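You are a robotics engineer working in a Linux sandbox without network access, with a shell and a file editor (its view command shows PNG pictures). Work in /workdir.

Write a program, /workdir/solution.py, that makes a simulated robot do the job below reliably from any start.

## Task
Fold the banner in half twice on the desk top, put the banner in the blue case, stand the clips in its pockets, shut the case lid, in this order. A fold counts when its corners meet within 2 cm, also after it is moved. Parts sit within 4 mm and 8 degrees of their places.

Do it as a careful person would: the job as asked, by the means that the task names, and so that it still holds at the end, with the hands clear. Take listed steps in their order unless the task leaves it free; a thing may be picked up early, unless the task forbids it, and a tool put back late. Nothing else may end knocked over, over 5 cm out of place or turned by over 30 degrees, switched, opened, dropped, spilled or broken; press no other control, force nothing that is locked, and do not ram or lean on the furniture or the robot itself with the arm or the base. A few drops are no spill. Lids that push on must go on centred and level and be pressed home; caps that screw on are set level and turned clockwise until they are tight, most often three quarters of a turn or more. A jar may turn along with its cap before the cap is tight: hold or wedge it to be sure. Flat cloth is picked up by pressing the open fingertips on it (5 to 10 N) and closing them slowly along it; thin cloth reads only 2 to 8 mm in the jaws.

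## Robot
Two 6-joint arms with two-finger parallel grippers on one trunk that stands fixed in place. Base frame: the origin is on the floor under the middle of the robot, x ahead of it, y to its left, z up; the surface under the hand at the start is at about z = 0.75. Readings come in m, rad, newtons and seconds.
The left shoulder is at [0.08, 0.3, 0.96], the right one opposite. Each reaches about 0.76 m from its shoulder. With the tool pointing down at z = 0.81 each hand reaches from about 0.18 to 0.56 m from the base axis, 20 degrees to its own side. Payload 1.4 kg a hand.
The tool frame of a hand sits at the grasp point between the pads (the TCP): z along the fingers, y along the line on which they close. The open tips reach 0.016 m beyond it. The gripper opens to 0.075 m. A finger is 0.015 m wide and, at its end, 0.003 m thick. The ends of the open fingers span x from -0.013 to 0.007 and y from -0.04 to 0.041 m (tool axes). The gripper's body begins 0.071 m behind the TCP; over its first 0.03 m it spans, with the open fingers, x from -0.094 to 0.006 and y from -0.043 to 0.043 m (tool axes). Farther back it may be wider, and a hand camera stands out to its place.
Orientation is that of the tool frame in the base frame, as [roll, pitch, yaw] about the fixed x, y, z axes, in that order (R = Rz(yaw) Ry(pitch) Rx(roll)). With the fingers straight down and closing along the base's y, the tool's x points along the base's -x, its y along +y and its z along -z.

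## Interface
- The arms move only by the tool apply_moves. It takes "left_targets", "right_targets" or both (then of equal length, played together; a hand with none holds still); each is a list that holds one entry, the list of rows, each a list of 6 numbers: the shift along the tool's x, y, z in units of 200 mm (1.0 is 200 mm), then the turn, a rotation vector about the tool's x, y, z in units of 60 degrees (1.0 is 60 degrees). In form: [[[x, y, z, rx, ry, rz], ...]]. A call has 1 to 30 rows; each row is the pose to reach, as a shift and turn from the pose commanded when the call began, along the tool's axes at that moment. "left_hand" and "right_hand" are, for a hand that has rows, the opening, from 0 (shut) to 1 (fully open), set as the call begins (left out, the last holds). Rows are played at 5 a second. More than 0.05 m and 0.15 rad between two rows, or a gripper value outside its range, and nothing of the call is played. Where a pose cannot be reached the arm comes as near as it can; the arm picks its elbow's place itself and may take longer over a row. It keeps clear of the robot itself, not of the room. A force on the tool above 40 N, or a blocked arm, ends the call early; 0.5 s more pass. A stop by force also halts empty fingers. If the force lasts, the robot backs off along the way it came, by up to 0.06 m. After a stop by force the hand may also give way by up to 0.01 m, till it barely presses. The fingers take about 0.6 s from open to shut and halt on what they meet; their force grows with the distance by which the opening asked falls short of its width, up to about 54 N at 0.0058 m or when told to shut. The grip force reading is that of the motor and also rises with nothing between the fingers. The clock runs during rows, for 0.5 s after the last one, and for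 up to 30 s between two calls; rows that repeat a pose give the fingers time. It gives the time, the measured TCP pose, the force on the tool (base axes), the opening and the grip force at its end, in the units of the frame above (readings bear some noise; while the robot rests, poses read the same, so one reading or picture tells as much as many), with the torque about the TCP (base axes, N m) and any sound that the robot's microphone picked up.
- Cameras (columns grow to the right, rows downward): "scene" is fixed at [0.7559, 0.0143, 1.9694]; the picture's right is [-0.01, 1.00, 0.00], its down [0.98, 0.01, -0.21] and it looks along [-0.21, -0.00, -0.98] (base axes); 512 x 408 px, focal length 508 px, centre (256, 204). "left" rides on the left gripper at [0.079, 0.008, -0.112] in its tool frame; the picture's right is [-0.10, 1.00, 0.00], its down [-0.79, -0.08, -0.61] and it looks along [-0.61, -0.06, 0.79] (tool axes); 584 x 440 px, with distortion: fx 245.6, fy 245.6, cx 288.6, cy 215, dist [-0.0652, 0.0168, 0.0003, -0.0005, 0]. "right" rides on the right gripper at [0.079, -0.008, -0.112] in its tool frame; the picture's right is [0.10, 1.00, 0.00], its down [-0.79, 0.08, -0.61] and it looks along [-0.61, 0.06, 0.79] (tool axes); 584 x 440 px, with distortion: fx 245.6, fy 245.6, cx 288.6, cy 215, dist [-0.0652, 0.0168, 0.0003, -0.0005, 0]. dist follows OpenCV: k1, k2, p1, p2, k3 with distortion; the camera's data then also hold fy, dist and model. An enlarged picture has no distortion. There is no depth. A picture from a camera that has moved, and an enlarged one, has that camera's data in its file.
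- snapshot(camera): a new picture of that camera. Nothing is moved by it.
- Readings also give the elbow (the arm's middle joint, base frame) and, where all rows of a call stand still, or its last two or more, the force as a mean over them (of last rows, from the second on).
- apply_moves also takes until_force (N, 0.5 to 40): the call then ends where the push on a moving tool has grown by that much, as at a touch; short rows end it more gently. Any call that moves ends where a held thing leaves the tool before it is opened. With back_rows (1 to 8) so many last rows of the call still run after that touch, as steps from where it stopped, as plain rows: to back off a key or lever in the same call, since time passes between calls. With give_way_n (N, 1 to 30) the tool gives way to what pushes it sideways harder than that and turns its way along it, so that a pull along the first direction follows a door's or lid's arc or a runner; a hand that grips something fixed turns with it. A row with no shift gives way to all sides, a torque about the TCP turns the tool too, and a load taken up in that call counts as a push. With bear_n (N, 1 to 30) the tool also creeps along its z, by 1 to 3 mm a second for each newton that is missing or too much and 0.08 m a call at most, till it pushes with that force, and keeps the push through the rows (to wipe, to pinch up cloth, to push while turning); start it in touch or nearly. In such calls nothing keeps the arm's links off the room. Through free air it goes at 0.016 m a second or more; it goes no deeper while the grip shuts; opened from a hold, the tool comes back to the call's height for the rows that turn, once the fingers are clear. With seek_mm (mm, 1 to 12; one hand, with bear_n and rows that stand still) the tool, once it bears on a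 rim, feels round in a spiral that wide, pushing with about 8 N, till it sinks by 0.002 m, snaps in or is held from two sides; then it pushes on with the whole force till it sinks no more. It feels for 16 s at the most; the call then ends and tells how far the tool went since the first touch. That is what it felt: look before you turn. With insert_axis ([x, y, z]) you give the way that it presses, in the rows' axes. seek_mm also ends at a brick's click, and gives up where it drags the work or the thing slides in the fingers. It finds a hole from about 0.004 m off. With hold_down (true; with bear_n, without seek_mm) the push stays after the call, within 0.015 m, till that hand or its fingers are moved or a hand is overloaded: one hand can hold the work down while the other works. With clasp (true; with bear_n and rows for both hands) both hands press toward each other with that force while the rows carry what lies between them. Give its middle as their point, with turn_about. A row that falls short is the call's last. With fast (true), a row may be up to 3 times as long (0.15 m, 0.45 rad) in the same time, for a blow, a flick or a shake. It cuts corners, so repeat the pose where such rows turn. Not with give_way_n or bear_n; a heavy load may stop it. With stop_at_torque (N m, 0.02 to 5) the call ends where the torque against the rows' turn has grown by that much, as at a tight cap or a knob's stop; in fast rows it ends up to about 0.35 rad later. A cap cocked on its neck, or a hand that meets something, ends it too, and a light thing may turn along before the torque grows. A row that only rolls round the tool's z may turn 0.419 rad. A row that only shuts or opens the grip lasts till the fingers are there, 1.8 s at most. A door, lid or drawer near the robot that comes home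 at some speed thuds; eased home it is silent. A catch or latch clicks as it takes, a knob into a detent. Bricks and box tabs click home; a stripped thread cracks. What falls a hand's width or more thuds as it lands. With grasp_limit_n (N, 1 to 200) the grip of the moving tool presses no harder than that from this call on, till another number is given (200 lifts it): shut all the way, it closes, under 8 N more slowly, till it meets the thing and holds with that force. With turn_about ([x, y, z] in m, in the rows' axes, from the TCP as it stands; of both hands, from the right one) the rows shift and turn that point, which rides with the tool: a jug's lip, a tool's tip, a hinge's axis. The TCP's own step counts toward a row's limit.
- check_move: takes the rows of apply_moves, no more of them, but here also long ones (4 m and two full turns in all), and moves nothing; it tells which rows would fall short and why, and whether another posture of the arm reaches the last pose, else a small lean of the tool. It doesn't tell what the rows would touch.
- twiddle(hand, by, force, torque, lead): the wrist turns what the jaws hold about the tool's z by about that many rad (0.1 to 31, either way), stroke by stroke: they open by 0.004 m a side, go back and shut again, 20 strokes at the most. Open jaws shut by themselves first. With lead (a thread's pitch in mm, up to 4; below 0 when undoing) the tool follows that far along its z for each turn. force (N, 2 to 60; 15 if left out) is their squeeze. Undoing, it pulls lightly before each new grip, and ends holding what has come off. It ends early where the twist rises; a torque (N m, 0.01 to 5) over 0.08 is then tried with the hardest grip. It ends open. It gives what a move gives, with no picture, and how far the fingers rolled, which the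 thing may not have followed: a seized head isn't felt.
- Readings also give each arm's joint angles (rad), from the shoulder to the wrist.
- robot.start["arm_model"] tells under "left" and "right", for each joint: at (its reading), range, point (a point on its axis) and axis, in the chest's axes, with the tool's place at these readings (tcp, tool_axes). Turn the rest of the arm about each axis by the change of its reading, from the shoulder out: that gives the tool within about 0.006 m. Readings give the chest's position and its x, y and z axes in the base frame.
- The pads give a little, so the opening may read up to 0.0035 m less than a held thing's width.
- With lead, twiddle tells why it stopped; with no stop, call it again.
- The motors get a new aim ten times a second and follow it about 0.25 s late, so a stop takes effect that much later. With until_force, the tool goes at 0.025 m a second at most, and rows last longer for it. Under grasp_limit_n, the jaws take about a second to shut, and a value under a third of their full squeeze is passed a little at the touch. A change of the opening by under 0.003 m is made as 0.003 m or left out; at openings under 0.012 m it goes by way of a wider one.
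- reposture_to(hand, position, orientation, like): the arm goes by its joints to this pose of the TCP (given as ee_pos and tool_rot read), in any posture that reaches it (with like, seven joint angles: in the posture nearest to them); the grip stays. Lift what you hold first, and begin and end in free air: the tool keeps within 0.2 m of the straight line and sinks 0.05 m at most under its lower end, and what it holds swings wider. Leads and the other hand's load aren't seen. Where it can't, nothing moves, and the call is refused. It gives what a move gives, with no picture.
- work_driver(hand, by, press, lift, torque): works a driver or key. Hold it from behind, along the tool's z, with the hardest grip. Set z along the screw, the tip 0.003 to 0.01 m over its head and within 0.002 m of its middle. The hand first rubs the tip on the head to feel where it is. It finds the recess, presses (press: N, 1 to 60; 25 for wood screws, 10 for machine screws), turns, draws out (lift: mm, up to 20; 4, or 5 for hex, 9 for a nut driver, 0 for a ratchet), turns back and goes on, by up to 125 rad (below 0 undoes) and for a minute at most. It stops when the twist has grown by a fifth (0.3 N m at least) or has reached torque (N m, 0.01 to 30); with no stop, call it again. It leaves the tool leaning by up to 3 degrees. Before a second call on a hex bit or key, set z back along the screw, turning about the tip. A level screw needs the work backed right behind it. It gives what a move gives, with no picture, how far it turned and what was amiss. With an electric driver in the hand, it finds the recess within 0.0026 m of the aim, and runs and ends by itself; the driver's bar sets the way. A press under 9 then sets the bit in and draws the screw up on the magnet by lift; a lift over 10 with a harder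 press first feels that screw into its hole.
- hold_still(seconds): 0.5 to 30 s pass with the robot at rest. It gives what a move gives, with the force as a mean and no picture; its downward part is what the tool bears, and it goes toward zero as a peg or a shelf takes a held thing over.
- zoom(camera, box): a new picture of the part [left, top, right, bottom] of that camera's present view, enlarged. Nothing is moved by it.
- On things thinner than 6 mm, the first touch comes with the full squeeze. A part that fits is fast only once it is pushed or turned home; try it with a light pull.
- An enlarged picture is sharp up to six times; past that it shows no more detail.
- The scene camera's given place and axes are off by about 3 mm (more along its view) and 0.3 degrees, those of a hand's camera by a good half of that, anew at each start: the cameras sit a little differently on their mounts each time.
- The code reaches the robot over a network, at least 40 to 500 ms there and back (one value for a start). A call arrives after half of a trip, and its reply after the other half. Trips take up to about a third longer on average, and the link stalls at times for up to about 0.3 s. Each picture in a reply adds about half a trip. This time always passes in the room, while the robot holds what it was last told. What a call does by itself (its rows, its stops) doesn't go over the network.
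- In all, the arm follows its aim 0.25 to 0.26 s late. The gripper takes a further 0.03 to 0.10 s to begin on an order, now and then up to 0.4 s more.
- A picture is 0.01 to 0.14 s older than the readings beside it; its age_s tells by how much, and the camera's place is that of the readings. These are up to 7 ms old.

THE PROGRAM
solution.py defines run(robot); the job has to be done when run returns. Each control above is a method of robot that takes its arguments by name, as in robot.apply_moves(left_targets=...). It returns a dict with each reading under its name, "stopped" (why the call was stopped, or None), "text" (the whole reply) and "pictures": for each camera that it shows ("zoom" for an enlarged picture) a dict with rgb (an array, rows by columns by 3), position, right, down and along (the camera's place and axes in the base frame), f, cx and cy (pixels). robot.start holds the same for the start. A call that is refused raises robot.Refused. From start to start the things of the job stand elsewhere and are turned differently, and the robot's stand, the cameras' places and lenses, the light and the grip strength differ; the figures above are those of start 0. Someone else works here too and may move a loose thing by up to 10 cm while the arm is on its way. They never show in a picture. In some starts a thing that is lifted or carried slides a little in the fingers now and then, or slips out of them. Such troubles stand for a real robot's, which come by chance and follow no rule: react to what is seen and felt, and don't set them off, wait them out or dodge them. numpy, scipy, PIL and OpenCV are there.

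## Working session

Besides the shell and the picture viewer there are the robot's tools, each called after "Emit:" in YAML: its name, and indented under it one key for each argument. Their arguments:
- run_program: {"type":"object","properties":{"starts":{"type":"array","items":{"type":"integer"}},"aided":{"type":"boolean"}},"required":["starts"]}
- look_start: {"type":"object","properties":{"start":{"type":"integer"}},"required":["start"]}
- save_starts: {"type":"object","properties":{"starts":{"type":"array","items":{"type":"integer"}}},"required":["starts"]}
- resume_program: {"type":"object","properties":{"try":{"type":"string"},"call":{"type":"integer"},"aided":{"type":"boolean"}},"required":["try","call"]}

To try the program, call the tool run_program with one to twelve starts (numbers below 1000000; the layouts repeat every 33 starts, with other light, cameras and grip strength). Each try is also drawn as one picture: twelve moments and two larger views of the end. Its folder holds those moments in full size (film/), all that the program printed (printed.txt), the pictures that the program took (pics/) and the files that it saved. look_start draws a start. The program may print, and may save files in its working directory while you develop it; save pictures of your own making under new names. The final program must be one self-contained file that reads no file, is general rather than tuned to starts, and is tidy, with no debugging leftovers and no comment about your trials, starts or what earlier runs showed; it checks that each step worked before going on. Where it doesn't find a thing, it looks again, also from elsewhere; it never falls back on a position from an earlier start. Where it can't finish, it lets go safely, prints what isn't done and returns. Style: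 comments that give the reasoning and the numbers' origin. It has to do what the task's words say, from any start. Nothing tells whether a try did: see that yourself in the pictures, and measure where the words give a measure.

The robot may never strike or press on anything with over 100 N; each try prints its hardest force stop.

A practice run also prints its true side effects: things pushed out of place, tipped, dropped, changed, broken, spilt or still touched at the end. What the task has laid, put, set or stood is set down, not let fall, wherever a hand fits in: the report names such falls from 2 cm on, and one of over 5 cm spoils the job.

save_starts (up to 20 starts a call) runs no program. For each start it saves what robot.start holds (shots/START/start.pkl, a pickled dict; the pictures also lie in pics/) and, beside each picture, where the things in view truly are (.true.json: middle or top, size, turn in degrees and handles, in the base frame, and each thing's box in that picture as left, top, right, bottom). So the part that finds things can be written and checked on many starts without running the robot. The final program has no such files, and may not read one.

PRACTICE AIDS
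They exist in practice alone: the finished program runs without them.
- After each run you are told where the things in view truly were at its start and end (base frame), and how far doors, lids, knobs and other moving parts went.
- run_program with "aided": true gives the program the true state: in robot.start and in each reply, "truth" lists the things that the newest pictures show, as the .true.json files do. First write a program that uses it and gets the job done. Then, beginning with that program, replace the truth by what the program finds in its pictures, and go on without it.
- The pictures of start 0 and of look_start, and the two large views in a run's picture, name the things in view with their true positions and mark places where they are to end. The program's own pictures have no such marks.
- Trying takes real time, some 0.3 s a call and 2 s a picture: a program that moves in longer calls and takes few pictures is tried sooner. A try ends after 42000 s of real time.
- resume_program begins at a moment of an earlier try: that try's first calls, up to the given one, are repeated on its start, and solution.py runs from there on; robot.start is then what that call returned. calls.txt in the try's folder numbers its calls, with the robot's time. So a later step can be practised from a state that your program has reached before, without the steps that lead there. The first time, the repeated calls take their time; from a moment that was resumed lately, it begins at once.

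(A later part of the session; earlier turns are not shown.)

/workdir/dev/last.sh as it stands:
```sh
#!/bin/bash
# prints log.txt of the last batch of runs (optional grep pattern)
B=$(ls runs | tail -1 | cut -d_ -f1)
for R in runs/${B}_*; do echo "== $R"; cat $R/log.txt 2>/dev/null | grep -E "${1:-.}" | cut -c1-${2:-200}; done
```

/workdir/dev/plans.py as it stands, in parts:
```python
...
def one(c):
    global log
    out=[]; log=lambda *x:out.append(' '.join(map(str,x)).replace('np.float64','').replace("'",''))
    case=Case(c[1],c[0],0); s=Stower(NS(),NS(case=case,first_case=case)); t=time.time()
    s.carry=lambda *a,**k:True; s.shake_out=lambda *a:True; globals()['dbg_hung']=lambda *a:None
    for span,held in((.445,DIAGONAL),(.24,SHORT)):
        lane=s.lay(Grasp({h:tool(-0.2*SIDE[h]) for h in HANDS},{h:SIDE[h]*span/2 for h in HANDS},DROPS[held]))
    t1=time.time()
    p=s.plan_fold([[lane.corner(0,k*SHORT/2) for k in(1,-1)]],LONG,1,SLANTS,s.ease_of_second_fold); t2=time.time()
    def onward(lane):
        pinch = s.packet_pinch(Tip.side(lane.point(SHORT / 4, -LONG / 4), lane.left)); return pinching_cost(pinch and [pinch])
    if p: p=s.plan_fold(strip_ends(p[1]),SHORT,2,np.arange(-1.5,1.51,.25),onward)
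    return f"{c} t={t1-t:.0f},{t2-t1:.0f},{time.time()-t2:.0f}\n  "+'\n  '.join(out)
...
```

Emit:
run_program:
  starts: [0,1,2,3,4,5,6,7,10,11,16,22]
  aided: true

```text
start 0: the program ran to its end; ended at 432 s after 248 calls; force stops 0; side effects: banner is still touched; picture: runs/026_start0/film.png
truly, at the start (base frame, m): banner middle [0.558, 0.104, 0.769], its own corners [[0.41, 0.13, 0.774], [0.492, 0.093, 0.751], [0.665, 0.091, 0.751], [0.648, 0.201, 0.751]], 28% lying open; desk top top [0.535, 0.01, 0.75], turned -90.0 degrees; banner case top [0.466, -0.315, 0.754], turned -90.0 degrees; orange banner clip middle [0.506, 0.49, 0.765], turned -175.0 degrees; orange banner clip middle [0.563, 0.251, 0.765], turned 34.0 degrees; orange banner clip middle [0.606, 0.327, 0.765], turned -106.0 degrees; orange banner clip middle [0.433, 0.323, 0.765], turned -97.0 degrees; case lid middle [0.601, -0.315, 0.924], turned to 105.0 degrees (shut 0.0, open 105.0); blue case middle [0.435, -0.315, 0.772], turned -90.0 degrees
truly, at the end (base frame, m): banner middle [0.46, 0.024, 0.754], its own corners [[0.478, 0.183, 0.753], [0.343, 0.021, 0.751], [0.32, -0.041, 0.751], [0.512, 0.155, 0.751]], 43% lying open; desk top top [0.535, 0.01, 0.75], turned -90.0 degrees; banner case top [0.466, -0.315, 0.754], turned -90.0 degrees; orange banner clip middle [0.506, 0.49, 0.765], turned -175.0 degrees; orange banner clip middle [0.407, 0.468, 0.765], turned 20.0 degrees; orange banner clip middle [0.351, 0.467, 0.765], turned -61.0 degrees; orange banner clip middle [0.297, 0.463, 0.765], turned -145.0 degrees; case lid middle [0.601, -0.315, 0.924], turned to 105.0 degrees (shut 0.0, open 105.0); blue case middle [0.435, -0.315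, 0.772], turned -90.0 degrees; right cable flap middle [0.842, 0.251, 0.752], turned to -0.0 degrees (shut 0.0, open 100.0)
truly, parts that move: case lid turns from 0 (shut) to 105 (open) degrees: 105 at the start, 105 to 105 on the way, 105 at the end; right cable flap turns from 0 (shut) to 100 (open) degrees: -0 at the start, -0 to -0 on the way, -0 at the end

start 1: the program ran to its end; ended at 406 s after 280 calls; force stops 0; side effects: none; picture: runs/026_start1/film.png
truly, at the start (base frame, m): banner middle [0.502, 0.054, 0.767], its own corners [[0.371, 0.095, 0.752], [0.44, 0.039, 0.752], [0.577, 0.075, 0.751], [0.599, 0.141, 0.752]], 26% lying open; desk top top [0.535, 0.01, 0.75], turned -90.0 degrees; banner case top [0.466, -0.315, 0.754], turned -90.0 degrees; orange banner clip middle [0.315, 0.32, 0.765], turned 0.0 degrees; orange banner clip middle [0.495, 0.275, 0.765], turned 41.0 degrees; orange banner clip middle [0.507, 0.459, 0.765], turned 25.0 degrees; orange banner clip middle [0.372, 0.443, 0.765], turned -131.0 degrees; case lid middle [0.601, -0.315, 0.924], turned to 105.0 degrees (shut 0.0, open 105.0); blue case middle [0.435, -0.315, 0.772], turned -90.0 degrees
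truly, at the end (base frame, m): banner middle [0.448, 0.037, 0.755], its own corners [[0.295, -0.016, 0.751], [0.403, 0.18, 0.753], [0.407, 0.187, 0.753], [0.332, -0.051, 0.769]], 45% lying open; desk top top [0.535, 0.01, 0.75], turned -90.0 degrees; banner case top [0.466, -0.315, 0.754], turned -90.0 degrees; orange banner clip middle [0.292, 0.476, 0.765], turned 37.0 degrees; orange banner clip middle [0.422, 0.481, 0.765], turned 26.0 degrees; orange banner clip middle [0.507, 0.459, 0.765], turned 25.0 degrees; orange banner clip middle [0.372, 0.443, 0.765], turned -131.0 degrees; case lid middle [0.601, -0.315, 0.924], turned to 105.0 degrees (shut 0.0, open 105.0); blue case middle [0.435, -0.315, 0.772], turned -90.0 degrees
truly, parts that move: case lid turns from 0 (shut) to 105 (open) degrees: 105 at the start, 105 to 105 on the way, 105 at the end; right cable flap turns from 0 (shut) to 100 (open) degrees: -0 at the start, -0 to -0 on the way, -0 at the end

start 2: the program ran to its end; ended at 431 s after 246 calls; force stops 0; side effects: banner is still touched; picture: runs/026_start2/film.png
truly, at the start (base frame, m): banner middle [0.403, 0.177, 0.772], its own corners [[0.264, 0.204, 0.766], [0.35, 0.17, 0.751], [0.477, 0.211, 0.751], [0.357, 0.166, 0.805]], 22% lying open; desk top top [0.485, 0.06, 0.75], turned -90.0 degrees; banner case top [0.416, -0.265, 0.754], turned -90.0 degrees; orange banner clip middle [0.333, 0.458, 0.765], turned 155.0 degrees; orange banner clip middle [0.248, 0.49, 0.765], turned 132.0 degrees; orange banner clip middle [0.393, 0.419, 0.765], turned -73.0 degrees; orange banner clip middle [0.65, 0.471, 0.765], turned 80.0 degrees; case lid middle [0.551, -0.265, 0.924], turned to 105.0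 degrees (shut 0.0, open 105.0); blue case middle [0.385, -0.265, 0.772], turned -90.0 degrees; sheet of paper middle [0.37, 0.872, 0.75], its own corners [[0.483, 1.015, 0.75], [0.273, 1.026, 0.75], [0.257, 0.729, 0.75], [0.467, 0.718, 0.75]], 100% lying open; sheet of paper middle [0.455, 0.903, 0.751], its own corners [[0.61, 0.809, 0.75], [0.596, 1.018, 0.75], [0.3, 0.997, 0.751], [0.314, 0.788, 0.751]], 100% lying open
truly, at the end (base frame, m): banner middle [0.488, 0.181, 0.755], its own corners [[0.561, -0.034, 0.796], [0.372, 0.045, 0.764], [0.481, 0.399, 0.762], [0.349, 0.271, 0.762]], 53% lying open; desk top top [0.485, 0.06, 0.75], turned -90.0 degrees; orange banner clip middle [0.333, 0.458, 0.765], turned 155.0 degrees; orange banner clip middle [0.248, 0.49, 0.765], turned 132.0 degrees; orange banner clip middle [0.294, 0.515, 0.765], turned -139.0 degrees; orange banner clip middle [0.65, 0.471, 0.765], turned 80.0 degrees; case lid middle [0.551, -0.265, 0.924], turned to 105.0 degrees (shut 0.0, open 105.0); blue case middle [0.385, -0.265, 0.772], turned -90.0 degrees; right cable flap middle [0.792, 0.301, 0.752], turned to -0.0 degrees (shut 0.0, open 100.0)
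truly, parts that move: case lid turns from 0 (shut) to 105 (open) degrees: 105 at the start, 105 to 105 on the way, 105 at the end; right cable flap turns from 0 (shut) to 100 (open) degrees: -0 at the start, -0 to -0 on the way, -0 at the end; right latch of the clear box turns from 0 (shut) to 158 (open) degrees: 158 at the start, 158 to 158 on the way, 158 at the end

start 3: the program ran to its end; ended at 431 s after 302 calls; force stops 0; side effects: banner is still touched; picture: runs/026_start3/film.png
truly, at the start (base frame, m): banner middle [0.485, 0.092, 0.773], its own corners [[0.355, 0.111, 0.76], [0.431, 0.087, 0.751], [0.589, 0.081, 0.751], [0.458, 0.128, 0.796]], 23% lying open; desk top top [0.535, 0.01, 0.75], turned -90.0 degrees; banner case top [0.466, -0.315, 0.754], turned -90.0 degrees; orange banner clip middle [0.365, 0.334, 0.765], turned -121.0 degrees; orange banner clip middle [0.458, 0.289, 0.765], turned -152.0 degrees; orange banner clip middle [0.317, 0.443, 0.765], turned 8.0 degrees; orange banner clip middle [0.527, 0.344, 0.765], turned 117.0 degrees; case lid middle [0.601, -0.315, 0.924], turned to 105.0 degrees (shut 0.0, open 105.0); blue case middle [0.435, -0.315, 0.772], turned -90.0 degrees
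truly, at the end (base frame, m): banner middle [0.364, -0.148, 0.811], its own corners [[0.406, 0.056, 0.751], [0.449, -0.07, 0.757], [0.346, -0.302, 0.951], [0.336, -0.202, 0.79]], 27% lying open; desk top top [0.535, 0.01, 0.75], turned -90.0 degrees; banner case top [0.466, -0.315, 0.754], turned -90.0 degrees; orange banner clip middle [0.362, 0.479, 0.765], turned -152.0 degrees; orange banner clip middle [0.43, 0.485, 0.765], turned -155.0 degrees; orange banner clip middle [0.317, 0.443, 0.765], turned 8.0 degrees; orange banner clip middle [0.482, 0.494, 0.765], turned -158.0 degrees; case lid middle [0.601, -0.315, 0.924], turned to 105.0 degrees (shut 0.0, open 105.0); blue case middle [0.435, -0.315, 0.772], turned -90.0 degrees
truly, parts that move: case lid turns from 0 (shut) to 105 (open) degrees: 105 at the start, 105 to 105 on the way, 105 at the end; right cable flap turns from 0 (shut) to 100 (open) degrees: -0 at the start, -0 to -0 on the way, -0 at the end; canister flap turns from 0 (shut) to 130 (open) degrees: -0 at the start, -0 to -0 on the way, -0 at the end

start 4: the program ran to its end; ended at 431 s after 280 calls; force stops 0; side effects: banner is still touched; picture: runs/026_start4/film.png
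truly, at the start (base frame, m): banner middle [0.518, 0.002, 0.77], its own corners [[0.384, 0.037, 0.776], [0.457, -0.007, 0.75], [0.636, -0.019, 0.751], [0.621, 0.103, 0.752]], 25% lying open; desk top top [0.585, -0.14, 0.75], turned -90.0 degrees; banner case top [0.516, -0.465, 0.754], turned -90.0 degrees; orange banner clip middle [0.538, 0.104, 0.765], turned 60.0 degrees; orange banner clip middle [0.405, 0.137, 0.765], turned 7.0 degrees; orange banner clip middle [0.371, 0.272, 0.765], turned 7.0 degrees; orange banner clip middle [0.447, 0.213, 0.765], turned -106.0 degrees; case lid middle [0.651, -0.465, 0.924], turned to 105.0 degrees (shut 0.0, open 105.0); blue case middle [0.485, -0.465, 0.772], turned -90.0 degrees; sheet of paper middle [0.47, 0.672, 0.75], its own corners [[0.583, 0.815, 0.75], [0.373, 0.826, 0.75], [0.357, 0.529, 0.75], [0.567, 0.518, 0.75]], 100% lying open; sheet of paper middle [0.555, 0.703, 0.751], its own corners [[0.71, 0.609, 0.75], [0.696, 0.818, 0.75], [0.4, 0.797, 0.751], [0.414, 0.588, 0.751]], 100% lying open
truly, at the end (base frame, m): banner middle [0.607, -0.029, 0.761], its own corners [[0.483, 0.139, 0.754], [0.631, 0.185, 0.755], [0.553, -0.114, 0.751], [0.584, -0.19, 0.751]], 53% lying open; desk top top [0.585, -0.14, 0.75], turned -90.0 degrees; banner case top [0.516, -0.465, 0.754], turned -90.0 degrees; orange banner clip middle [0.611, 0.311, 0.765], turned 3.0 degrees; orange banner clip middle [0.532, 0.312, 0.765], turned 3.0 degrees; orange banner clip middle [0.371, 0.272, 0.765], turned 7.0 degrees; orange banner clip middle [0.446, 0.308, 0.765], turned 3.0 degrees; case lid middle [0.651, -0.465, 0.924], turned to 105.0 degrees (shut 0.0, open 105.0); right cable flap middle [0.892, 0.101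, 0.752], turned to -0.0 degrees (shut 0.0, open 100.0); blue case middle [0.485, -0.465, 0.772], turned -90.0 degrees; table sign middle [0.989, 0.33, 0.804], turned 113.0 degrees; power bank middle [0.904, 0.491, 0.917], turned 47.0 degrees
truly, parts that move: case lid turns from 0 (shut) to 105 (open) degrees: 105 at the start, 105 to 105 on the way, 105 at the end; right cable flap turns from 0 (shut) to 100 (open) degrees: -0 at the start, -0 to -0 on the way, -0 at the end

start 5: the program ran to its end; ended at 333 s after 196 calls; force stops 0; side effects: none; picture: runs/026_start5/film.png
truly, at the start (base frame, m): banner middle [0.571, -0.041, 0.766], its own corners [[0.43, -0.028, 0.779], [0.504, -0.056, 0.752], [0.67, -0.058, 0.751], [0.693, 0.071, 0.751]], 32% lying open; desk top top [0.585, -0.14, 0.75], turned -90.0 degrees; banner case top [0.516, -0.465, 0.754], turned -90.0 degrees; orange banner clip middle [0.542, 0.171, 0.765], turned -94.0 degrees; orange banner clip middle [0.361, 0.077, 0.765], turned 74.0 degrees; orange banner clip middle [0.729, 0.115, 0.765], turned -40.0 degrees; orange banner clip middle [0.405, 0.329, 0.765], turned 99.0 degrees; case lid middle [0.651, -0.465, 0.924], turned to 105.0 degrees (shut 0.0, open 105.0); blue case middle [0.485, -0.465, 0.772], turned -90.0 degrees; sheet of paper middle [0.47, 0.672, 0.75], its own corners [[0.583, 0.815, 0.75], [0.373, 0.826, 0.75], [0.357, 0.529, 0.75], [0.567, 0.518, 0.75]], 100% lying open
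truly, at the end (base frame, m): banner middle [0.516, -0.479, 0.764], its own corners [[0.469, -0.394, 0.755], [0.45, -0.404, 0.757], [0.454, -0.376, 0.766], [0.467, -0.386, 0.765]], 23% lying open; desk top top [0.585, -0.14, 0.75], turned -90.0 degrees; banner case top [0.516, -0.465, 0.754], turned -90.0 degrees; orange banner clip middle [0.543, 0.322, 0.765], turned 3.0 degrees; orange banner clip middle [0.478, 0.325, 0.765], turned -176.0 degrees; orange banner clip middle [0.729, 0.115, 0.765], turned -40.0 degrees; orange banner clip middle [0.405, 0.329, 0.765], turned 99.0 degrees; case lid middle [0.651, -0.465, 0.924], turned to 105.0 degrees (shut 0.0, open 105.0); blue case middle [0.485, -0.465, 0.772], turned -90.0 degrees; sheet of paper middle [0.47, 0.672, 0.75], its own corners [[0.583, 0.815, 0.75], [0.373, 0.826, 0.75], [0.357, 0.529, 0.75], [0.567, 0.518, 0.75]], 100% lying open
truly, parts that move: case lid turns from 0 (shut) to 105 (open) degrees: 105 at the start, 105 to 105 on the way, 105 at the end; right cable flap turns from 0 (shut) to 100 (open) degrees: -0 at the start, -0 to -0 on the way, -0 at the end

start 6: the program ran to its end; ended at 430 s after 256 calls; force stops 0; side effects: banner is still touched; picture: runs/026_start6/film.png
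truly, at the start (base frame, m): banner middle [0.586, 0.134, 0.766], its own corners [[0.461, 0.215, 0.751], [0.523, 0.143, 0.752], [0.676, 0.11, 0.751], [0.687, 0.161, 0.754]], 29% lying open; desk top top [0.535, 0.06, 0.75], turned -90.0 degrees; banner case top [0.466, -0.265, 0.754], turned -90.0 degrees; orange banner clip middle [0.454, 0.322, 0.765], turned 140.0 degrees; orange banner clip middle [0.333, 0.47, 0.765], turned 138.0 degrees; orange banner clip middle [0.721, 0.351, 0.765], turned -114.0 degrees; orange banner clip middle [0.581, 0.269, 0.765], turned 169.0 degrees; case lid middle [0.601, -0.265, 0.924], turned to 105.0 degrees (shut 0.0, open 105.0); blue case middle [0.435, -0.265, 0.772], turned -90.0 degrees
truly, at the end (base frame, m): banner middle [0.379, 0.147, 1.065], its own corners [[0.383, 0.155, 0.904], [0.418, 0.145, 0.855], [0.435, 0.067, 1.093], [0.37, 0.131, 1.257]], 14% lying open; desk top top [0.535, 0.06, 0.75], turned -90.0 degrees; banner case top [0.466, -0.265, 0.754], turned -90.0 degrees; orange banner clip middle [0.392, 0.509, 0.765], turned -147.0 degrees; orange banner clip middle [0.333, 0.47, 0.765], turned 138.0 degrees; orange banner clip middle [0.721, 0.351, 0.765], turned -114.0 degrees; orange banner clip middle [0.464, 0.51, 0.765], turned -62.0 degrees; case lid middle [0.601, -0.265, 0.924], turned to 105.0 degrees (shut 0.0, open 105.0)
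truly, parts that move: case lid turns from 0 (shut) to 105 (open) degrees: 105 at the start, 105 to 105 on the way, 105 at the end; right cable flap turns from 0 (shut) to 100 (open) degrees: -0 at the start, -0 to -0 on the way, -0 at the end

start 7: the program ran to its end; ended at 297 s after 175 calls; force stops 0; side effects: none; picture: runs/026_start7/film.png
truly, at the start (base frame, m): banner middle [0.59, 0.12, 0.768], its own corners [[0.455, 0.172, 0.764], [0.521, 0.113, 0.752], [0.703, 0.124, 0.751], [0.7, 0.203, 0.751]], 29% lying open; desk top top [0.535, 0.01, 0.75], turned -90.0 degrees; banner case top [0.466, -0.315, 0.754], turned -90.0 degrees; orange banner clip middle [0.304, 0.394, 0.765], turned 3.0 degrees; orange banner clip middle [0.606, 0.417, 0.765], turned -67.0 degrees; orange banner clip middle [0.298, 0.315, 0.765], turned -77.0 degrees; orange banner clip middle [0.426, 0.386, 0.765], turned 152.0 degrees; case lid middle [0.601, -0.315, 0.924], turned to 105.0 degrees (shut 0.0, open 105.0); blue case middle [0.435, -0.315, 0.772], turned -90.0 degrees
truly, at the end (base frame, m): banner middle [0.473, 0.096, 0.754], its own corners [[0.562, 0.228, 0.753], [0.339, 0.134, 0.752], [0.317, 0.15, 0.753], [0.532, 0.222, 0.751]], 47% lying open; desk top top [0.535, 0.01, 0.75], turned -90.0 degrees; banner case top [0.466, -0.315, 0.754], turned -90.0 degrees; orange banner clip middle [0.293, 0.416, 0.765], turned 3.0 degrees; orange banner clip middle [0.606, 0.417, 0.765], turned -67.0 degrees; orange banner clip middle [0.322, 0.468, 0.765], turned 35.0 degrees; orange banner clip middle [0.395, 0.471, 0.765], turned -151.0 degrees; case lid middle [0.601, -0.315, 0.924], turned to 105.0 degrees (shut 0.0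, open 105.0); blue case middle [0.435, -0.315, 0.772], turned -90.0 degrees
truly, parts that move: case lid turns from 0 (shut) to 105 (open) degrees: 105 at the start, 105 to 105 on the way, 105 at the end; right cable flap turns from 0 (shut) to 100 (open) degrees: -0 at the start, -0 to -0 on the way, -0 at the end

start 10: the program ran to its end; ended at 408 s after 228 calls; force stops 0; side effects: none; picture: runs/026_start10/film.png
truly, at the start (base frame, m): banner middle [0.577, 0.201, 0.773], its own corners [[0.451, 0.269, 0.766], [0.519, 0.205, 0.751], [0.685, 0.155, 0.763], [0.591, 0.252, 0.796]], 22% lying open; desk top top [0.585, 0.06, 0.75], turned -90.0 degrees; banner case top [0.516, -0.265, 0.754], turned -90.0 degrees; orange banner clip middle [0.564, 0.467, 0.765], turned -133.0 degrees; orange banner clip middle [0.546, 0.291, 0.765], turned -87.0 degrees; orange banner clip middle [0.536, 0.391, 0.765], turned 101.0 degrees; orange banner clip middle [0.431, 0.424, 0.765], turned -120.0 degrees; case lid middle [0.651, -0.265, 0.924], turned to 105.0 degrees (shut 0.0, open 105.0); blue case middle [0.485, -0.265, 0.772], turned -90.0 degrees; sheet of paper middle [0.47, 0.872, 0.75], its own corners [[0.583, 1.015, 0.75], [0.373, 1.026, 0.75], [0.357, 0.729, 0.75], [0.567, 0.718, 0.75]], 100% lying open; sheet of paper middle [0.555, 0.903, 0.751], its own corners [[0.71, 0.809, 0.75], [0.696, 1.018, 0.75], [0.4, 0.997, 0.751], [0.414, 0.788, 0.751]], 100% lying open
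truly, at the end (base frame, m): banner middle [0.551, 0.16, 0.754], its own corners [[0.66, 0.053, 0.767], [0.698, 0.268, 0.77], [0.32, 0.264, 0.755], [0.413, -0.007, 0.763]], 79% lying open; desk top top [0.585, 0.06, 0.75], turned -90.0 degrees; banner case top [0.516, -0.265, 0.754], turned -90.0 degrees; orange banner clip middle [0.564, 0.467, 0.765], turned -133.0 degrees; orange banner clip middle [0.494, 0.527, 0.765], turned -65.0 degrees; orange banner clip middle [0.43, 0.523, 0.765], turned -148.0 degrees; orange banner clip middle [0.357, 0.522, 0.765], turned -142.0 degrees; case lid middle [0.651, -0.265, 0.924], turned to 105.0 degrees (shut 0.0, open 105.0); blue case middle [0.485, -0.265, 0.772], turned -90.0 degrees; place card middle [0.4, -0.79, 0.751], turned -85.0 degrees
truly, parts that move: case lid turns from 0 (shut) to 105 (open) degrees: 105 at the start, 105 to 105 on the way, 105 at the end; right cable flap turns from 0 (shut) to 100 (open) degrees: -0 at the start, -0 to -0 on the way, -0 at the end

start 11: the program ran to its end; ended at 434 s after 316 calls; force stops 3, the hardest at 40 N; side effects: banner is still touched; picture: runs/026_start11/film.png
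truly, at the start (base frame, m): banner middle [0.515, 0.154, 0.77], its own corners [[0.374, 0.198, 0.764], [0.46, 0.148, 0.75], [0.581, 0.185, 0.751], [0.543, 0.134, 0.765]], 23% lying open; desk top top [0.485, 0.06, 0.75], turned -90.0 degrees; banner case top [0.416, -0.265, 0.754], turned -90.0 degrees; orange banner clip middle [0.251, 0.35, 0.765], turned 163.0 degrees; orange banner clip middle [0.482, 0.289, 0.765], turned -169.0 degrees; orange banner clip middle [0.567, 0.352, 0.765], turned -169.0 degrees; orange banner clip middle [0.224, 0.464, 0.765], turned 79.0 degrees; case lid middle [0.551, -0.265, 0.924], turned to 105.0 degrees (shut 0.0, open 105.0); blue case middle [0.385, -0.265, 0.772], turned -90.0 degrees; sheet of paper middle [0.37, 0.872, 0.75], its own corners [[0.483, 1.015, 0.75], [0.273, 1.026, 0.75], [0.257, 0.729, 0.75], [0.467, 0.718, 0.75]], 100% lying open; sheet of paper middle [0.455, 0.903, 0.751], its own corners [[0.61, 0.809, 0.75], [0.596, 1.018, 0.75], [0.3, 0.997, 0.751], [0.314, 0.788, 0.751]], 100% lying open
truly, at the end (base frame, m): banner middle [0.252, 0.319, 1.011], its own corners [[0.142, 0.09, 1.057], [0.228, 0.262, 0.843], [0.396, 0.494, 1.059], [0.273, 0.406, 0.897]], 15% lying open; desk top top [0.485, 0.06, 0.75], turned -90.0 degrees; banner case top [0.416, -0.265, 0.754], turned -90.0 degrees; orange banner clip middle [0.277, 0.506, 0.765], turned 140.0 degrees; orange banner clip middle [0.366, 0.512, 0.765], turned -141.0 degrees; orange banner clip middle [0.464, 0.517, 0.765], turned -147.0 degrees; orange banner clip middle [0.224, 0.464, 0.765], turned 79.0 degrees; case lid middle [0.551, -0.265, 0.924], turned to 105.0 degrees (shut 0.0, open 105.0)
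truly, parts that move: case lid turns from 0 (shut) to 105 (open) degrees: 105 at the start, 105 to 105 on the way, 105 at the end; right cable flap turns from 0 (shut) to 100 (open) degrees: -0 at the start, -0 to -0 on the way, -0 at the end

start 16: the program ran to its end; ended at 432 s after 279 calls; force stops 0; side effects: banner is still touched; picture: runs/026_start16/film.png
truly, at the start (base frame, m): banner middle [0.549, -0.15, 0.768], its own corners [[0.43, -0.039, 0.76], [0.481, -0.119, 0.752], [0.619, -0.169, 0.751], [0.628, -0.154, 0.779]], 30% lying open; desk top top [0.535, -0.19, 0.75], turned -90.0 degrees; banner case top [0.466, -0.515, 0.754], turned -90.0 degrees; orange banner clip middle [0.374, 0.218, 0.765], turned 79.0 degrees; orange banner clip middle [0.294, 0.238, 0.765], turned 21.0 degrees; orange banner clip middle [0.278, 0.095, 0.765], turned -92.0 degrees; orange banner clip middle [0.437, 0.115, 0.765], turned 17.0 degrees; case lid middle [0.601, -0.515, 0.924], turned to 105.0 degrees (shut 0.0, open 105.0); blue case middle [0.435, -0.515, 0.772], turned -90.0 degrees; sheet of paper middle [0.42, 0.622, 0.75], its own corners [[0.533, 0.765, 0.75], [0.323, 0.776, 0.75], [0.307, 0.479, 0.75], [0.517, 0.468, 0.75]], 100% lying open; sheet of paper middle [0.505, 0.653, 0.751], its own corners [[0.66, 0.559, 0.75], [0.646, 0.768, 0.75], [0.35, 0.747, 0.751], [0.364, 0.538, 0.751]], 100% lying open; wipes canister middle [0.795, 0.492, 0.963], turned 57.0 degrees
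truly, at the end (base frame, m): banner middle [0.374, -0.235, 0.802], its own corners [[0.36, -0.027, 0.754], [0.425, -0.099, 0.755], [0.452, -0.353, 0.922], [0.424, -0.287, 0.791]], 32% lying open; desk top top [0.535, -0.19, 0.75], turned -90.0 degrees; banner case top [0.466, -0.515, 0.754], turned -90.0 degrees; orange banner clip middle [0.374, 0.218, 0.765], turned 79.0 degrees; orange banner clip middle [0.294, 0.238, 0.765], turned 21.0 degrees; orange banner clip middle [0.411, 0.28, 0.765], turned -3.0 degrees; orange banner clip middle [0.477, 0.286, 0.765], turned -1.0 degrees; case lid middle [0.601, -0.515, 0.924], turned to 105.0 degrees (shut 0.0, open 105.0); blue case middle [0.435, -0.515, 0.772], turned -90.0 degrees; sheet of paper middle [0.42, 0.622, 0.75], its own corners [[0.533, 0.765, 0.75], [0.323, 0.776, 0.75], [0.307, 0.479, 0.75], [0.517, 0.468, 0.75]], 100% lying open
truly, parts that move: case lid turns from 0 (shut) to 105 (open) degrees: 105 at the start, 105 to 105 on the way, 105 at the end; right cable flap turns from 0 (shut) to 100 (open) degrees: -0 at the start, -0 to -0 on the way, -0 at the end

start 22: the program ran to its end; ended at 364 s after 221 calls; force stops 0; side effects: none; picture: runs/026_start22/film.png
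truly, at the start (base frame, m): banner middle [0.576, 0.241, 0.776], its own corners [[0.449, 0.252, 0.764], [0.527, 0.222, 0.751], [0.679, 0.235, 0.751], [0.529, 0.251, 0.796]], 20% lying open; desk top top [0.585, 0.11, 0.75], turned -90.0 degrees; banner case top [0.516, -0.215, 0.754], turned -90.0 degrees; orange banner clip middle [0.548, 0.368, 0.765], turned -28.0 degrees; orange banner clip middle [0.51, 0.431, 0.765], turned 24.0 degrees; orange banner clip middle [0.391, 0.423, 0.765], turned 112.0 degrees; orange banner clip middle [0.683, 0.386, 0.765], turned 155.0 degrees; case lid middle [0.651, -0.215, 0.924], turned to 105.0 degrees (shut 0.0, open 105.0); blue case middle [0.485, -0.215, 0.772], turned -90.0 degrees; sheet of paper middle [0.47, 0.922, 0.75], its own corners [[0.583, 1.065, 0.75], [0.373, 1.076, 0.75], [0.357, 0.779, 0.75], [0.567, 0.768, 0.75]], 100% lying open
truly, at the end (base frame, m): banner middle [0.5, 0.238, 0.754], its own corners [[0.609, 0.369, 0.752], [0.388, 0.317, 0.751], [0.341, 0.297, 0.751], [0.599, 0.321, 0.751]], 48% lying open; desk top top [0.585, 0.11, 0.75], turned -90.0 degrees; banner case top [0.516, -0.215, 0.754], turned -90.0 degrees; orange banner clip middle [0.508, 0.567, 0.765], turned 33.0 degrees; orange banner clip middle [0.436, 0.572, 0.765], turned 37.0 degrees; orange banner clip middle [0.359, 0.562, 0.765], turned -137.0 degrees; orange banner clip middle [0.589, 0.563, 0.765], turned -152.0 degrees; case lid middle [0.651, -0.215, 0.924], turned to 105.0 degrees (shut 0.0, open 105.0); place card middle [0.4, -0.74, 0.751], turned -85.0 degrees
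truly, parts that move: case lid turns from 0 (shut) to 105 (open) degrees: 105 at the start, 105 to 105 on the way, 105 at the end; right cable flap turns from 0 (shut) to 100 (open) degrees: -0 at the start, -0 to -0 on the way, -0 at the end
```

```bash
cd /workdir; dev/last.sh 'variant|EAR|no ear|ROUND|\] edge|FOLD|GATHERED|STOW|STOP|Trace|Error|plan None' 130
```

```text
== runs/026_start0
[27.6|79] variant 0 0.08 ABC (0.02, 0.045) True
[88.6|278] ROUND diagonal
[102.0|378] STOP row 3 (left hand): the held thing left the tool
[183.7|1095] STOP row 1 (left hand): the held thing left the tool
[214.3|1399] no ear first [0, 1] 250 [132,-212]
[223.4|1458] ROUND diagonal
[258.4|1746] STOP row 1 (right hand): the held thing left the tool
[302.6|2131] STOP row 1 (left hand): the held thing left the tool
[333.9|2434] no ear first [0, 1] 293 [42,-290]
[342.9|2484] edge [241,193] [278,-97] off -7 bends 4 missing [2,5]
[416.2|2974] FOLD1 true 43 top-bottom l,r ['[-30,26,1]', '[-29,32,2]'] [[0,159,2],[6,-118,3],[34,-150,1],[29,133,1]]
== runs/026_start1
[21.6|66] variant 0 0.115 BCA (0.02, 0.045) True
[50.0|163] ROUND diagonal
[140.3|992] no ear first [0, 1] 260 [110,-236]
[147.1|1025] edge [238,174] [337,-99] off -10 bends 48 missing [5,12]
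[147.1|1026] ROUND edge
[155.2|1076] STOP row 1 (left hand): the held thing left the tool
[178.2|1293] no ear first [2, 3] 218 [132,173]
[186.2|1339] ROUND diagonal
[212.3|1510] ROUND diagonal
[219.1|1554] STOP row 1 (left hand): the held thing left the tool
[243.3|1771] STOP row 1 (right hand): the held thing left the tool
[279.1|2117] STOP row 1 (left hand): the held thing left the tool
[304.8|2392] no ear first [2, 3] 284 [78,-273]
[312.2|2425] edge [234,181] [308,-103] off -6 bends 5 missing [4,10]
[370.7|2863] FOLD1 true 53 top-bottom l,r ['[-3,-17,3]', '[50,2,18]'] [[-1,-139,1],[-4,119,4],[-1,137,1],[49,-137,19]]
[388.0|2969] GATHERED 0.02 [49,35]
== runs/026_start10
[30.3|85] variant 0 0.08 CAB (0.02, 0.045) True
[94.0|350] ROUND diagonal
[131.2|666] STOP row 1 (right hand): the held thing left the tool
[133.5|688] STOP row 1 (right hand): the held thing left the tool
[221.7|1500] STOP row 1 (left hand): the held thing left the tool
[254.7|1804] no ear first [2, 3] 282 [63,-275]
[264.4|1860] edge [309,252] [361,-27] off -15 bends 6 missing [0,9]
[264.4|1860] plan None inf
[264.4|1867] ROUND diagonal
[278.9|1947] STOP row 3 (left hand): the held thing left the tool
[288.4|1998] STOP row 1 (left hand): the held thing left the tool
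[397.7|2988] no ear first [2, 3] 286 [93,-270]
[407.6|3029] edge [314,258] [401,-16] off -12 bends 5 missing [1,7]
[407.6|3029] plan None inf
== runs/026_start11
[22.0|65] variant 0 0.115 ABC (0.02, 0.045) True
[69.9|219] ROUND diagonal
[77.7|298] STOP row 1 (left hand): the held thing left the tool
[133.6|859] STOP row 1 (left hand): the held thing left the tool
[172.7|1179] STOP row 1 (left hand): FORCE 40 N (the readings are from after the stop) ([0.2893, 0.199, 0.7688], [0.9, 0.8, 6.6], 
[195.0|1385] STOP row 1 (left hand): the held thing left the tool
[231.9|1732] STOP row 1 (left hand): FORCE 40 N (the readings are from after the stop) ([0.309, 0.1751, 0.7684], [-0.2, -0.9, 4.4]
[256.4|1951] STOP row 1 (left hand): the held thing left the tool
[294.9|2333] STOP row 1 (left hand): FORCE 40 N (the readings are from after the stop) ([0.3124, 0.1783, 0.7685], [-0.7, -0.8, 4.4
[384.1|3023] ROUND diagonal
[392.0|3058] STOP row 1 (left hand): the held thing left the tool
== runs/026_start16
[23.6|68] variant 1 0.08 BCA (0.02, 0.045) False
[58.6|182] ROUND diagonal
[313.1|2429] ROUND diagonal
[321.4|2485] STOP row 1 (right hand): the held thing left the tool
== runs/026_start2
[28.6|81] variant 1 0.08 CAB (0.02, 0.045) False
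[47.6|148] ROUND diagonal
[150.2|1037] STOP row 1 (left hand): the held thing left the tool
[195.8|1425] STOP row 1 (left hand): the held thing left the tool
[263.6|2010] STOP row 1 (left hand): the held thing left the tool
[307.9|2427] STOP row 1 (left hand): the held thing left the tool
[333.7|2637] ROUND diagonal
== runs/026_start22
[24.4|68] variant 1 0.115 CAB (0.045,) False
[91.3|278] ROUND diagonal
[246.1|1667] EAR first [0, 1] 269 [24,-268]
[268.8|1867] no ear after C [0, 1] 260 [33,-258]
[276.5|1906] edge [545,451] [334,250] off -8 bends 24 missing [1,14]
[331.1|2322] FOLD1 true 52 top-bottom l,r ['[-29,43,0]', '[-7,46,0]'] [[0,163,1],[-5,-112,1],[2,-158,1],[30,120,1]]
[340.4|2375] STOP row 1 (left hand): the held thing left the tool
[344.7|2409] GATHERED 0.045 [49,35]
== runs/026_start3
[22.6|66] variant 1 0.115 ABC (0.045,) False
[143.1|416] STOP row 13 (left hand): the arm was blocked ([0.1364, 0.4808, 0.9942], [-1.0, -2.2, -3.3], [-1.11, -0.02, 0.0, 1.82, 
[180.2|512] STOP row 8 (left hand): the arm was blocked ([0.141, 0.4926, 0.9992], [-0.6, -2.7, -2.4], [-1.1, -0.05, 0.0, 1.8, 1.42
[182.8|514] STOP row 1 (left hand): the arm was blocked ([0.1456, 0.4974, 0.9949], [-1.7, -4.2, -2.8], [-1.1, 0.02, 0.0, 1.76, 1.4
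[201.6|565] ROUND diagonal
[310.8|1508] STOP row 9 (left hand): the arm was blocked ([0.1225, 0.4853, 1.0072], [-0.9, -3.5, -2.4], [-1.17, -0.06, 0.0, 1.79, 
[384.1|2167] STOP row 1 (left hand): the held thing left the tool
== runs/026_start4
[22.4|67] variant 0 0.08 BCA (0.02, 0.045) True
[71.7|232] ROUND diagonal
[177.2|1226] STOP row 6 (left hand): the arm was blocked (arm near the other arm) ([0.5529, -0.0121, 0.8902], [-0.8, 3.2, -0.6], [
[278.7|2328] STOP row 5 (left hand): the arm was blocked (arm near the other arm) ([0.5842, 0.0211, 0.8964], [5.2, 2.2, 0.3], [0.4
[321.1|2727] ROUND diagonal
== runs/026_start5
[27.1|76] variant 0 0.115 CAB (0.02, 0.045) True
[70.6|213] ROUND diagonal
[182.3|1137] no ear first [0, 1] 294 [10,-294]
[191.0|1177] edge [278,115] [291,-179] off -6 bends 6 missing [3,4]
[246.0|1597] FOLD1 true 27 top-bottom l,r ['[-4,25,9]', '[-24,-5,6]'] [[9,155,10],[34,-139,2],[10,-144,8],[13,129,1]]
[265.6|1719] GATHERED 0.02 [40,46]
[299.6|2031] FOLD2 true 27 [[21,84,1],[6,75,3],[10,102,8],[25,93,9]]
[299.6|2033] STOW [486,-203] 209 0.18 0
[332.2|2387] STOWED x [-50,113] y [-105,91]
[332.2|2387] FOLD3 true 30 [[469,-394,5],[450,-404,7],[454,-376,16],[467,-386,15]]
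[332.2|2387] STOW RESULT True
== runs/026_start6
[26.5|72] variant 1 0.08 ABC (0.02, 0.045) False
[67.6|199] ROUND diagonal
[115.2|601] STOP row 1 (right hand): the held thing left the tool
[170.4|1049] STOP row 1 (left hand): the held thing left the tool
[184.2|1145] ROUND diagonal
[416.4|3130] STOP row 6 (left hand): the arm was blocked (arm near the other arm) ([0.5375, 0.1591, 0.8908], [-5.0, 5.4, -2.0], [0
== runs/026_start7
[25.3|69] variant 1 0.115 BCA (0.045,) False
[33.6|103] STOP row 6 (left hand): the held thing left the tool
[76.7|234] ROUND diagonal
[85.9|308] STOP row 1 (left hand): the held thing left the tool
[150.9|894] STOP row 1 (left hand): the held thing left the tool
[181.7|1153] no ear first [0, 1] 275 [62,-268]
[190.2|1182] edge [236,206] [281,-73] off -18 bends 7 missing [0,14]
[263.8|1727] FOLD1 true 34 top-bottom l,r ['[12,32,4]', '[-15,-20,1]'] [[3,157,5],[25,-133,2],[10,-153,3],[-9,124,1]]
[273.4|1780] STOP row 1 (left hand): the held thing left the tool
[276.9|1818] STOP row 1 (left hand): the held thing left the tool
[280.2|1839] GATHERED 0.045 [51,55]
```

```bash
cd /workdir; for n in 5 7 0 1 22; do echo "== $n"; awk '/checkpoint flat/{p=1} p' runs/026_start$n/log.txt | grep -vE "TEXT|checkpoint|  ban " | sed 's/np.float64//' | cut -c1-190 | head -$([ $n = 5 ] && echo 40 || echo 20); done
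```

```text
== 5
[191.0|1177] mid ['[200,138]', '[200,-151]']
[191.0|1177]    flat [[9,150,1],[8,-144,0],[405,-151,13],[411,117,11]]
[191.0|1187] plan ([('[478,115]', -88, 0), ('[491,-174]', 92, 0)], '[453,28]', (-1.0)) 3.2
[215.8|1330] pinch l [478,115] ang 180 yaw -88 tilt 0.0 askew 90  press -0,1,3 shut -2,-1,2 up 2,0,18 gap 0.002
[215.8|1335] pinch r [491,-174] ang 180 yaw 92 tilt 0.0 askew 90  press 0,2,1 shut 1,-1,1 up -2,0,20 gap 0.002
[215.8|1351]    pinched [[37,148,1],[37,-145,1],[393,-152,12],[394,121,11]]
[220.2|1384]    hung [[2,149,-177],[14,-137,-172],[24,-146,-197],[32,125,-196]] span 254
[229.8|1482]    turned [[-11,153,-174],[2,-128,-169],[10,-132,-199],[20,135,-193]] span 255
[235.6|1552]   tips [('[[173,125,18]]', None, -83, 0.68), ('[[172,-124,15]]', None, 90, 0.01)]
[235.6|1552]    down [[22,170,10],[12,-126,3],[-13,-127,7],[24,144,1]]
[240.5|1585]    open [[22,170,10],[13,-125,2],[-11,-127,8],[24,144,1]]
[246.0|1597] rectangle -1.12 [('[0,149]', '6'), ('[0,-149]', '7'), ('[193,155]', '0'), ('[211,-136]', '2')]
[246.0|1597] FOLD1 true 27 top-bottom l,r ['[-4,25,9]', '[-24,-5,6]'] [[9,155,10],[34,-139,2],[10,-144,8],[13,129,1]]
[246.0|1597] plan ([('[462,48]', -64, 0.45), ('[561,-133]', 127, 0)], '[402,-117]', (0.2)) 2.4
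[251.2|1611]   layers before [[17,155,10],[42,-139,2],[18,-144,8],[21,129,1]] F 1.4 gap 0.0551
[265.6|1719]   layers depth 0.020 [[17,139,7],[33,-115,1],[6,-106,5],[18,121,1]] F 8.1 gap 0.0027
[265.6|1719] GATHERED 0.02 [40,46]
[277.4|1840] pinch r [561,-133] ang 180 yaw 127 tilt 0.0 askew 79  press 0,-2,2 shut 4,-5,2 up -3,-0,17 gap 0.0017
[280.2|1874]    hung [[20,81,-134],[-3,69,-131],[-2,99,-131],[0,89,-125]] span 175
[285.1|1920]    turned [[25,77,-136],[0,68,-134],[2,97,-134],[4,86,-128]] span 175
[289.6|1980]   tips [('[[128,83,21]]', None, -92, 0.47), ('[[128,-86,17]]', None, 99, 0.02)]
[289.6|1980]    down [[22,84,1],[6,75,3],[10,102,8],[25,93,9]]
[294.7|2020]    open [[22,87,1],[6,79,3],[11,105,8],[25,95,9]]
[299.6|2031] rectangle 0.15 [('[0,106]', '8'), ('[0,-106]', '3'), ('[148,106]', '3'), ('[149,-95]', '16')]
[299.6|2031] FOLD2 true 27 [[21,84,1],[6,75,3],[10,102,8],[25,93,9]]
[299.6|2033] case [477,-466] [ -0.2 105.4] 0.9
[299.6|2033] STOW [486,-203] 209 0.18 0
[312.5|2137] pinch r [486,-203] ang 180 yaw 10 tilt 0.0 askew 0  press 2,-1,4 shut 9,-7,2 up 37,-4,21 gap 0.0031
[312.5|2155]    lifted [[24,-53,-25],[22,-55,-25],[22,-52,-24],[24,-53,-24]] [24,35,18,11]
[318.3|2239]    over [[31,-78,-25],[29,-79,-25],[30,-76,-24],[31,-77,-24]] [21,30,17,12]
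[321.8|2294]    over [[31,-89,-25],[30,-91,-24],[30,-88,-24],[31,-89,-24]] [23,30,16,10]
[324.6|2331]   tips [('[[157,498,236]]', None, 52, 0.0), ('[[506,-505,19]]', None, -2, 0.32)]
[324.6|2331]    down [[469,-394,5],[450,-404,7],[454,-376,16],[466,-386,15]]
[329.2|2378]    open [[469,-394,5],[450,-404,7],[454,-376,16],[467,-386,15]]
[332.2|2385] case [477,-466] [ -0.2 105.4] 0.89
[332.2|2387] STOWED x [-50,113] y [-105,91]
[332.2|2387] FOLD3 true 30 [[469,-394,5],[450,-404,7],[454,-376,16],[467,-386,15]]
[332.2|2387] STOW RESULT True
== 7
[190.2|1182] mid ['[200,123]', '[200,-169]']
[190.2|1182]    flat [[6,145,1],[24,-129,1],[380,-186,15],[400,79,12]]
[190.2|1196] plan ([('[436,220]', 99, 0), ('[483,-68]', 99, 0)], '[419,172]', (-1.2)) 3.0
[222.3|1362] pinch l [436,220] ang 180 yaw 99 tilt 0.0 askew 90  press -0,1,-3 shut -3,4,-3 up -2,3,25 gap 0.002
[222.3|1365] pinch r [483,-68] ang 180 yaw 99 tilt 0.0 askew 90  press -2,-2,4 shut -0,-0,3 up -8,-5,36 gap 0.0007
[235.3|1491] pinch r [483,-68] ang 180 yaw 99 tilt 0.0 askew 90  press -4,-2,4 shut -2,-1,3 up -7,-4,30 gap 0.002
[235.3|1502]    pinched [[46,138,3],[64,-140,1],[387,-174,13],[390,90,12]]
[238.7|1530]    hung [[1,159,-171],[19,-121,-161],[35,-148,-196],[16,124,-200]] span 251
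[248.7|1622]    turned [[-12,153,-169],[-4,-126,-152],[21,-146,-189],[3,121,-201]] span 252
[254.9|1682]   tips [('[[168,125,12]]', None, 90, 0.42), ('[[167,-119,18]]', None, 90, 0.02)]
[254.9|1682]    down [[25,173,5],[7,-117,2],[-11,-135,3],[7,142,1]]
[259.9|1717]    open [[24,172,5],[7,-117,2],[-11,-135,3],[8,142,1]]
[263.8|1727] rectangle -1.34 [('[0,153]', '6'), ('[0,-153]', '8'), ('[195,160]', '6'), ('[211,-134]', '5')]
[263.8|1727] FOLD1 true 34 top-bottom l,r ['[12,32,4]', '[-15,-20,1]'] [[3,157,5],[25,-133,2],[10,-153,3],[-9,124,1]]
[263.8|1728] plan ([('[432,191]', -77, 0), ('[494,-11]', 103, 0.45)], '[383,-2]', (0.0)) 1.4
[269.9|1743]   layers before [[16,157,5],[38,-133,2],[23,-153,3],[4,124,1]] F 2.1 gap 0.0551
[273.4|1780] STOP row 1 (left hand): the held thing left the tool
[276.9|1818] STOP row 1 (left hand): the held thing left the tool
[280.2|1839]   layers depth 0.045 [[0,139,3],[16,-100,2],[-4,-115,2],[-3,108,1]] F 25.1 gap 0.002
[280.2|1839] GATHERED 0.045 [51,55]
== 0
[342.9|2484] mid ['[200,143]', '[200,-147]']
[342.9|2484]    flat [[-3,150,1],[2,-143,1],[358,-150,4],[358,127,2]]
[342.9|2496] plan ([('[440,216]', -83, 0), ('[477,-72]', 97, 0)], '[387,95]', (-0.8)) 2.9
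[372.7|2643] pinch l [440,216] ang 180 yaw -83 tilt 0.0 askew 90  press -0,1,-1 shut -1,-1,-1 up -0,-1,25 gap 0.002
[372.7|2647] pinch r [477,-72] ang 180 yaw 97 tilt 0.0 askew 90  press -2,3,6 shut -1,4,5 up -10,-6,42 gap 0.0
[387.2|2777] pinch r [477,-72] ang 180 yaw 97 tilt 0.0 askew 90  press -2,-1,6 shut -4,1,6 up -10,-6,40 gap 0.002
[387.2|2790]    pinched [[37,140,3],[60,-154,1],[330,-160,4],[342,122,2]]
[391.2|2815]    hung [[-2,148,-178],[-4,-127,-161],[7,-162,-187],[24,115,-190]] span 251
[400.8|2885]    turned [[-12,146,-179],[-15,-119,-161],[0,-161,-192],[12,118,-194]] span 251
[406.2|2937]   tips [('[[171,126,15]]', None, -88, 0.24), ('[[173,-121,22]]', None, 89, 0.03)]
[406.2|2937]    down [[6,156,2],[27,-121,3],[57,-152,1],[37,132,1]]
[411.0|2963]    open [[6,156,2],[25,-120,3],[55,-151,1],[37,132,1]]
[416.2|2974] rectangle -0.75 [('[0,153]', '1'), ('[0,-153]', '6'), ('[181,145]', '3'), ('[175,-151]', '5')]
[416.2|2974] FOLD1 true 43 top-bottom l,r ['[-30,26,1]', '[-29,32,2]'] [[0,159,2],[6,-118,3],[34,-150,1],[29,133,1]]
[416.2|2975] plan ([('[388,89]', -43, 0.6), ('[519,-37]', 137, 0)], '[318,-26]', (0.4)) 1.7
[422.1|2988]   layers before [[8,159,2],[14,-118,3],[43,-150,1],[38,133,1]] F 1.1 gap 0.055
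[430.0|3045] TIME UP
== 1
[312.2|2425] mid ['[200,127]', '[200,-148]']
[312.2|2425]    flat [[379,-171,1],[402,73,4],[4,151,4],[10,-133,19]]
[312.2|2437] plan ([('[432,213]', -75, 0), ('[502,-54]', 105, 0.15)], '[355,76]', (-0.6)) 2.9
[336.8|2544] pinch l [432,213] ang 180 yaw -75 tilt 0.0 askew 90  press 1,0,1 shut -3,-1,1 up -0,-1,24 gap 0.0022
[336.8|2545] pinch r [502,-54] ang 180 yaw 105 tilt 0.1 askew 90  press 2,2,6 shut 2,2,5 up 11,7,42 gap 0.0
[347.3|2643] pinch r [502,-54] ang 180 yaw 105 tilt 0.1 askew 90  press 2,3,7 shut 2,3,6 up 9,9,45 gap 0.0029
[347.3|2648]    pinched [[352,-172,1],[378,104,4],[38,117,2],[111,-157,19]]
[349.7|2674]    hung [[18,-137,-186],[53,106,-176],[-8,126,-178],[-2,-117,-135]] span 235
[358.1|2765]    turned [[2,-136,-194],[44,108,-176],[-9,134,-174],[-9,-129,-139]] span 237
[362.8|2826]   tips [('[[170,120,12]]', None, -90, 0.12), ('[[170,-111,20]]', None, 90, 0.19)]
[362.8|2826]    down [[1,-142,1],[-9,116,4],[-7,134,1],[51,-139,19]]
[366.7|2853]    open [[1,-142,1],[-10,116,4],[-7,133,1],[50,-139,19]]
[370.7|2863] rectangle -0.57 [('[0,138]', '6'), ('[0,-138]', '2'), ('[197,143]', '7'), ('[203,-132]', '5')]
[370.7|2863] FOLD1 true 53 top-bottom l,r ['[-3,-17,3]', '[50,2,18]'] [[-1,-139,1],[-4,119,4],[-1,137,1],[49,-137,19]]
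[370.7|2863] plan ([('[350,75]', -33, 0.45), ('[521,-29]', 147, 0)], '[316,-18]', (0.4)) 1.4
[375.8|2875]   layers before [[1,-139,1],[-3,119,4],[0,137,1],[50,-137,19]] F 1.4 gap 0.0552
[388.0|2969]   layers depth 0.020 [[-3,-101,1],[-2,109,2],[-1,117,2],[47,-121,19]] F 12.7 gap 0.0021
[388.0|2969] GATHERED 0.02 [49,35]
[401.2|3093] pinch r [521,-29] ang 180 yaw 147 tilt 0.0 askew 90  press 2,1,6 shut 1,-1,5 up 12,-1,42 gap 0.0002
== 22
[276.5|1906] mid ['[200,125]', '[200,-164]']
[276.5|1906]    flat [[1,155,3],[9,-105,10],[318,-164,22],[378,68,12]]
[276.5|1916] plan ([('[668,293]', 44, 0.75), ('[459,93]', 44, 0.45)], '[480,315]', (-1.6)) 5.4
[299.6|2028] pinch l [668,293] ang 180 yaw 44 tilt 0.8 askew 90  press 5,8,3 shut 4,15,3 up -5,0,18 gap 0.0017
[299.6|2030] pinch r [459,93] ang 180 yaw 44 tilt 0.5 askew 90  press 0,-14,9 shut -1,-23,9 up 1,-2,23 gap 0.0023
[299.6|2039]    pinched [[32,153,3],[34,-115,1],[343,-195,21],[378,72,12]]
[303.0|2065]    hung [[1,154,-190],[-13,-105,-170],[1,-163,-169],[29,104,-169]] span 251
[312.4|2175]    turned [[-4,145,-200],[-23,-119,-158],[-16,-162,-166],[32,104,-175]] span 248
[320.4|2268]   tips [('[[168,135,11]]', None, 91, 0.4), ('[[164,-111,19]]', None, 88, 0.99)]
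[320.4|2268]    down [[-21,168,1],[-1,-108,1],[12,-151,1],[12,127,1]]
[324.7|2306]    open [[-26,162,1],[8,-111,1],[21,-155,1],[9,124,1]]
[331.1|2322] rectangle -1.46 [('[0,156]', '1'), ('[0,-156]', '5'), ('[190,145]', '15'), ('[188,-155]', '11')]
[331.1|2322] FOLD1 true 52 top-bottom l,r ['[-29,43,0]', '[-7,46,0]'] [[0,163,1],[-5,-112,1],[2,-158,1],[30,120,1]]
[331.1|2323] plan ([('[479,333]', 97, 0), ('[497,127]', 85, 0.75)], '[387,201]', (-0.6)) 3.4
[336.0|2335]   layers before [[14,163,1],[9,-112,1],[16,-158,1],[44,120,1]] F 1.1 gap 0.0545
[340.4|2375] STOP row 1 (left hand): the held thing left the tool
[344.7|2409]   layers depth 0.045 [[2,146,1],[-5,-80,1],[-4,-131,1],[36,110,1]] F 21.9 gap 0.002
[344.7|2409] GATHERED 0.045 [49,35]
[359.1|2569] pinch r [497,127] ang 180 yaw 85 tilt 0.8 askew 79  press -5,-7,12 shut -6,-11,11 up 1,-1,25 gap 0.0003
```

```bash
cd /workdir; python3 - <<'P'
import glob,cv2,numpy as np
rows=[]
for n in (5,7,0,1,22,10):
    fs=sorted(glob.glob(f'runs/026_start{n}/view*.jpg')); ims=[cv2.imread(f) for f in fs]; ims=[i for i in ims if i.shape[1]>i.shape[0]*1.1][-4:]
    ims=[cv2.resize(i,(400,308),interpolation=cv2.INTER_AREA) for i in ims]
    r=np.hstack(ims+[np.zeros_like(ims[0])]*(4-len(ims))); cv2.putText(r,str(n),(3,18),0,0.7,(0,255,255),2); rows.append(r)
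cv2.imwrite('v/a.png',np.vstack(rows))
P
```

```text
(no output)
```

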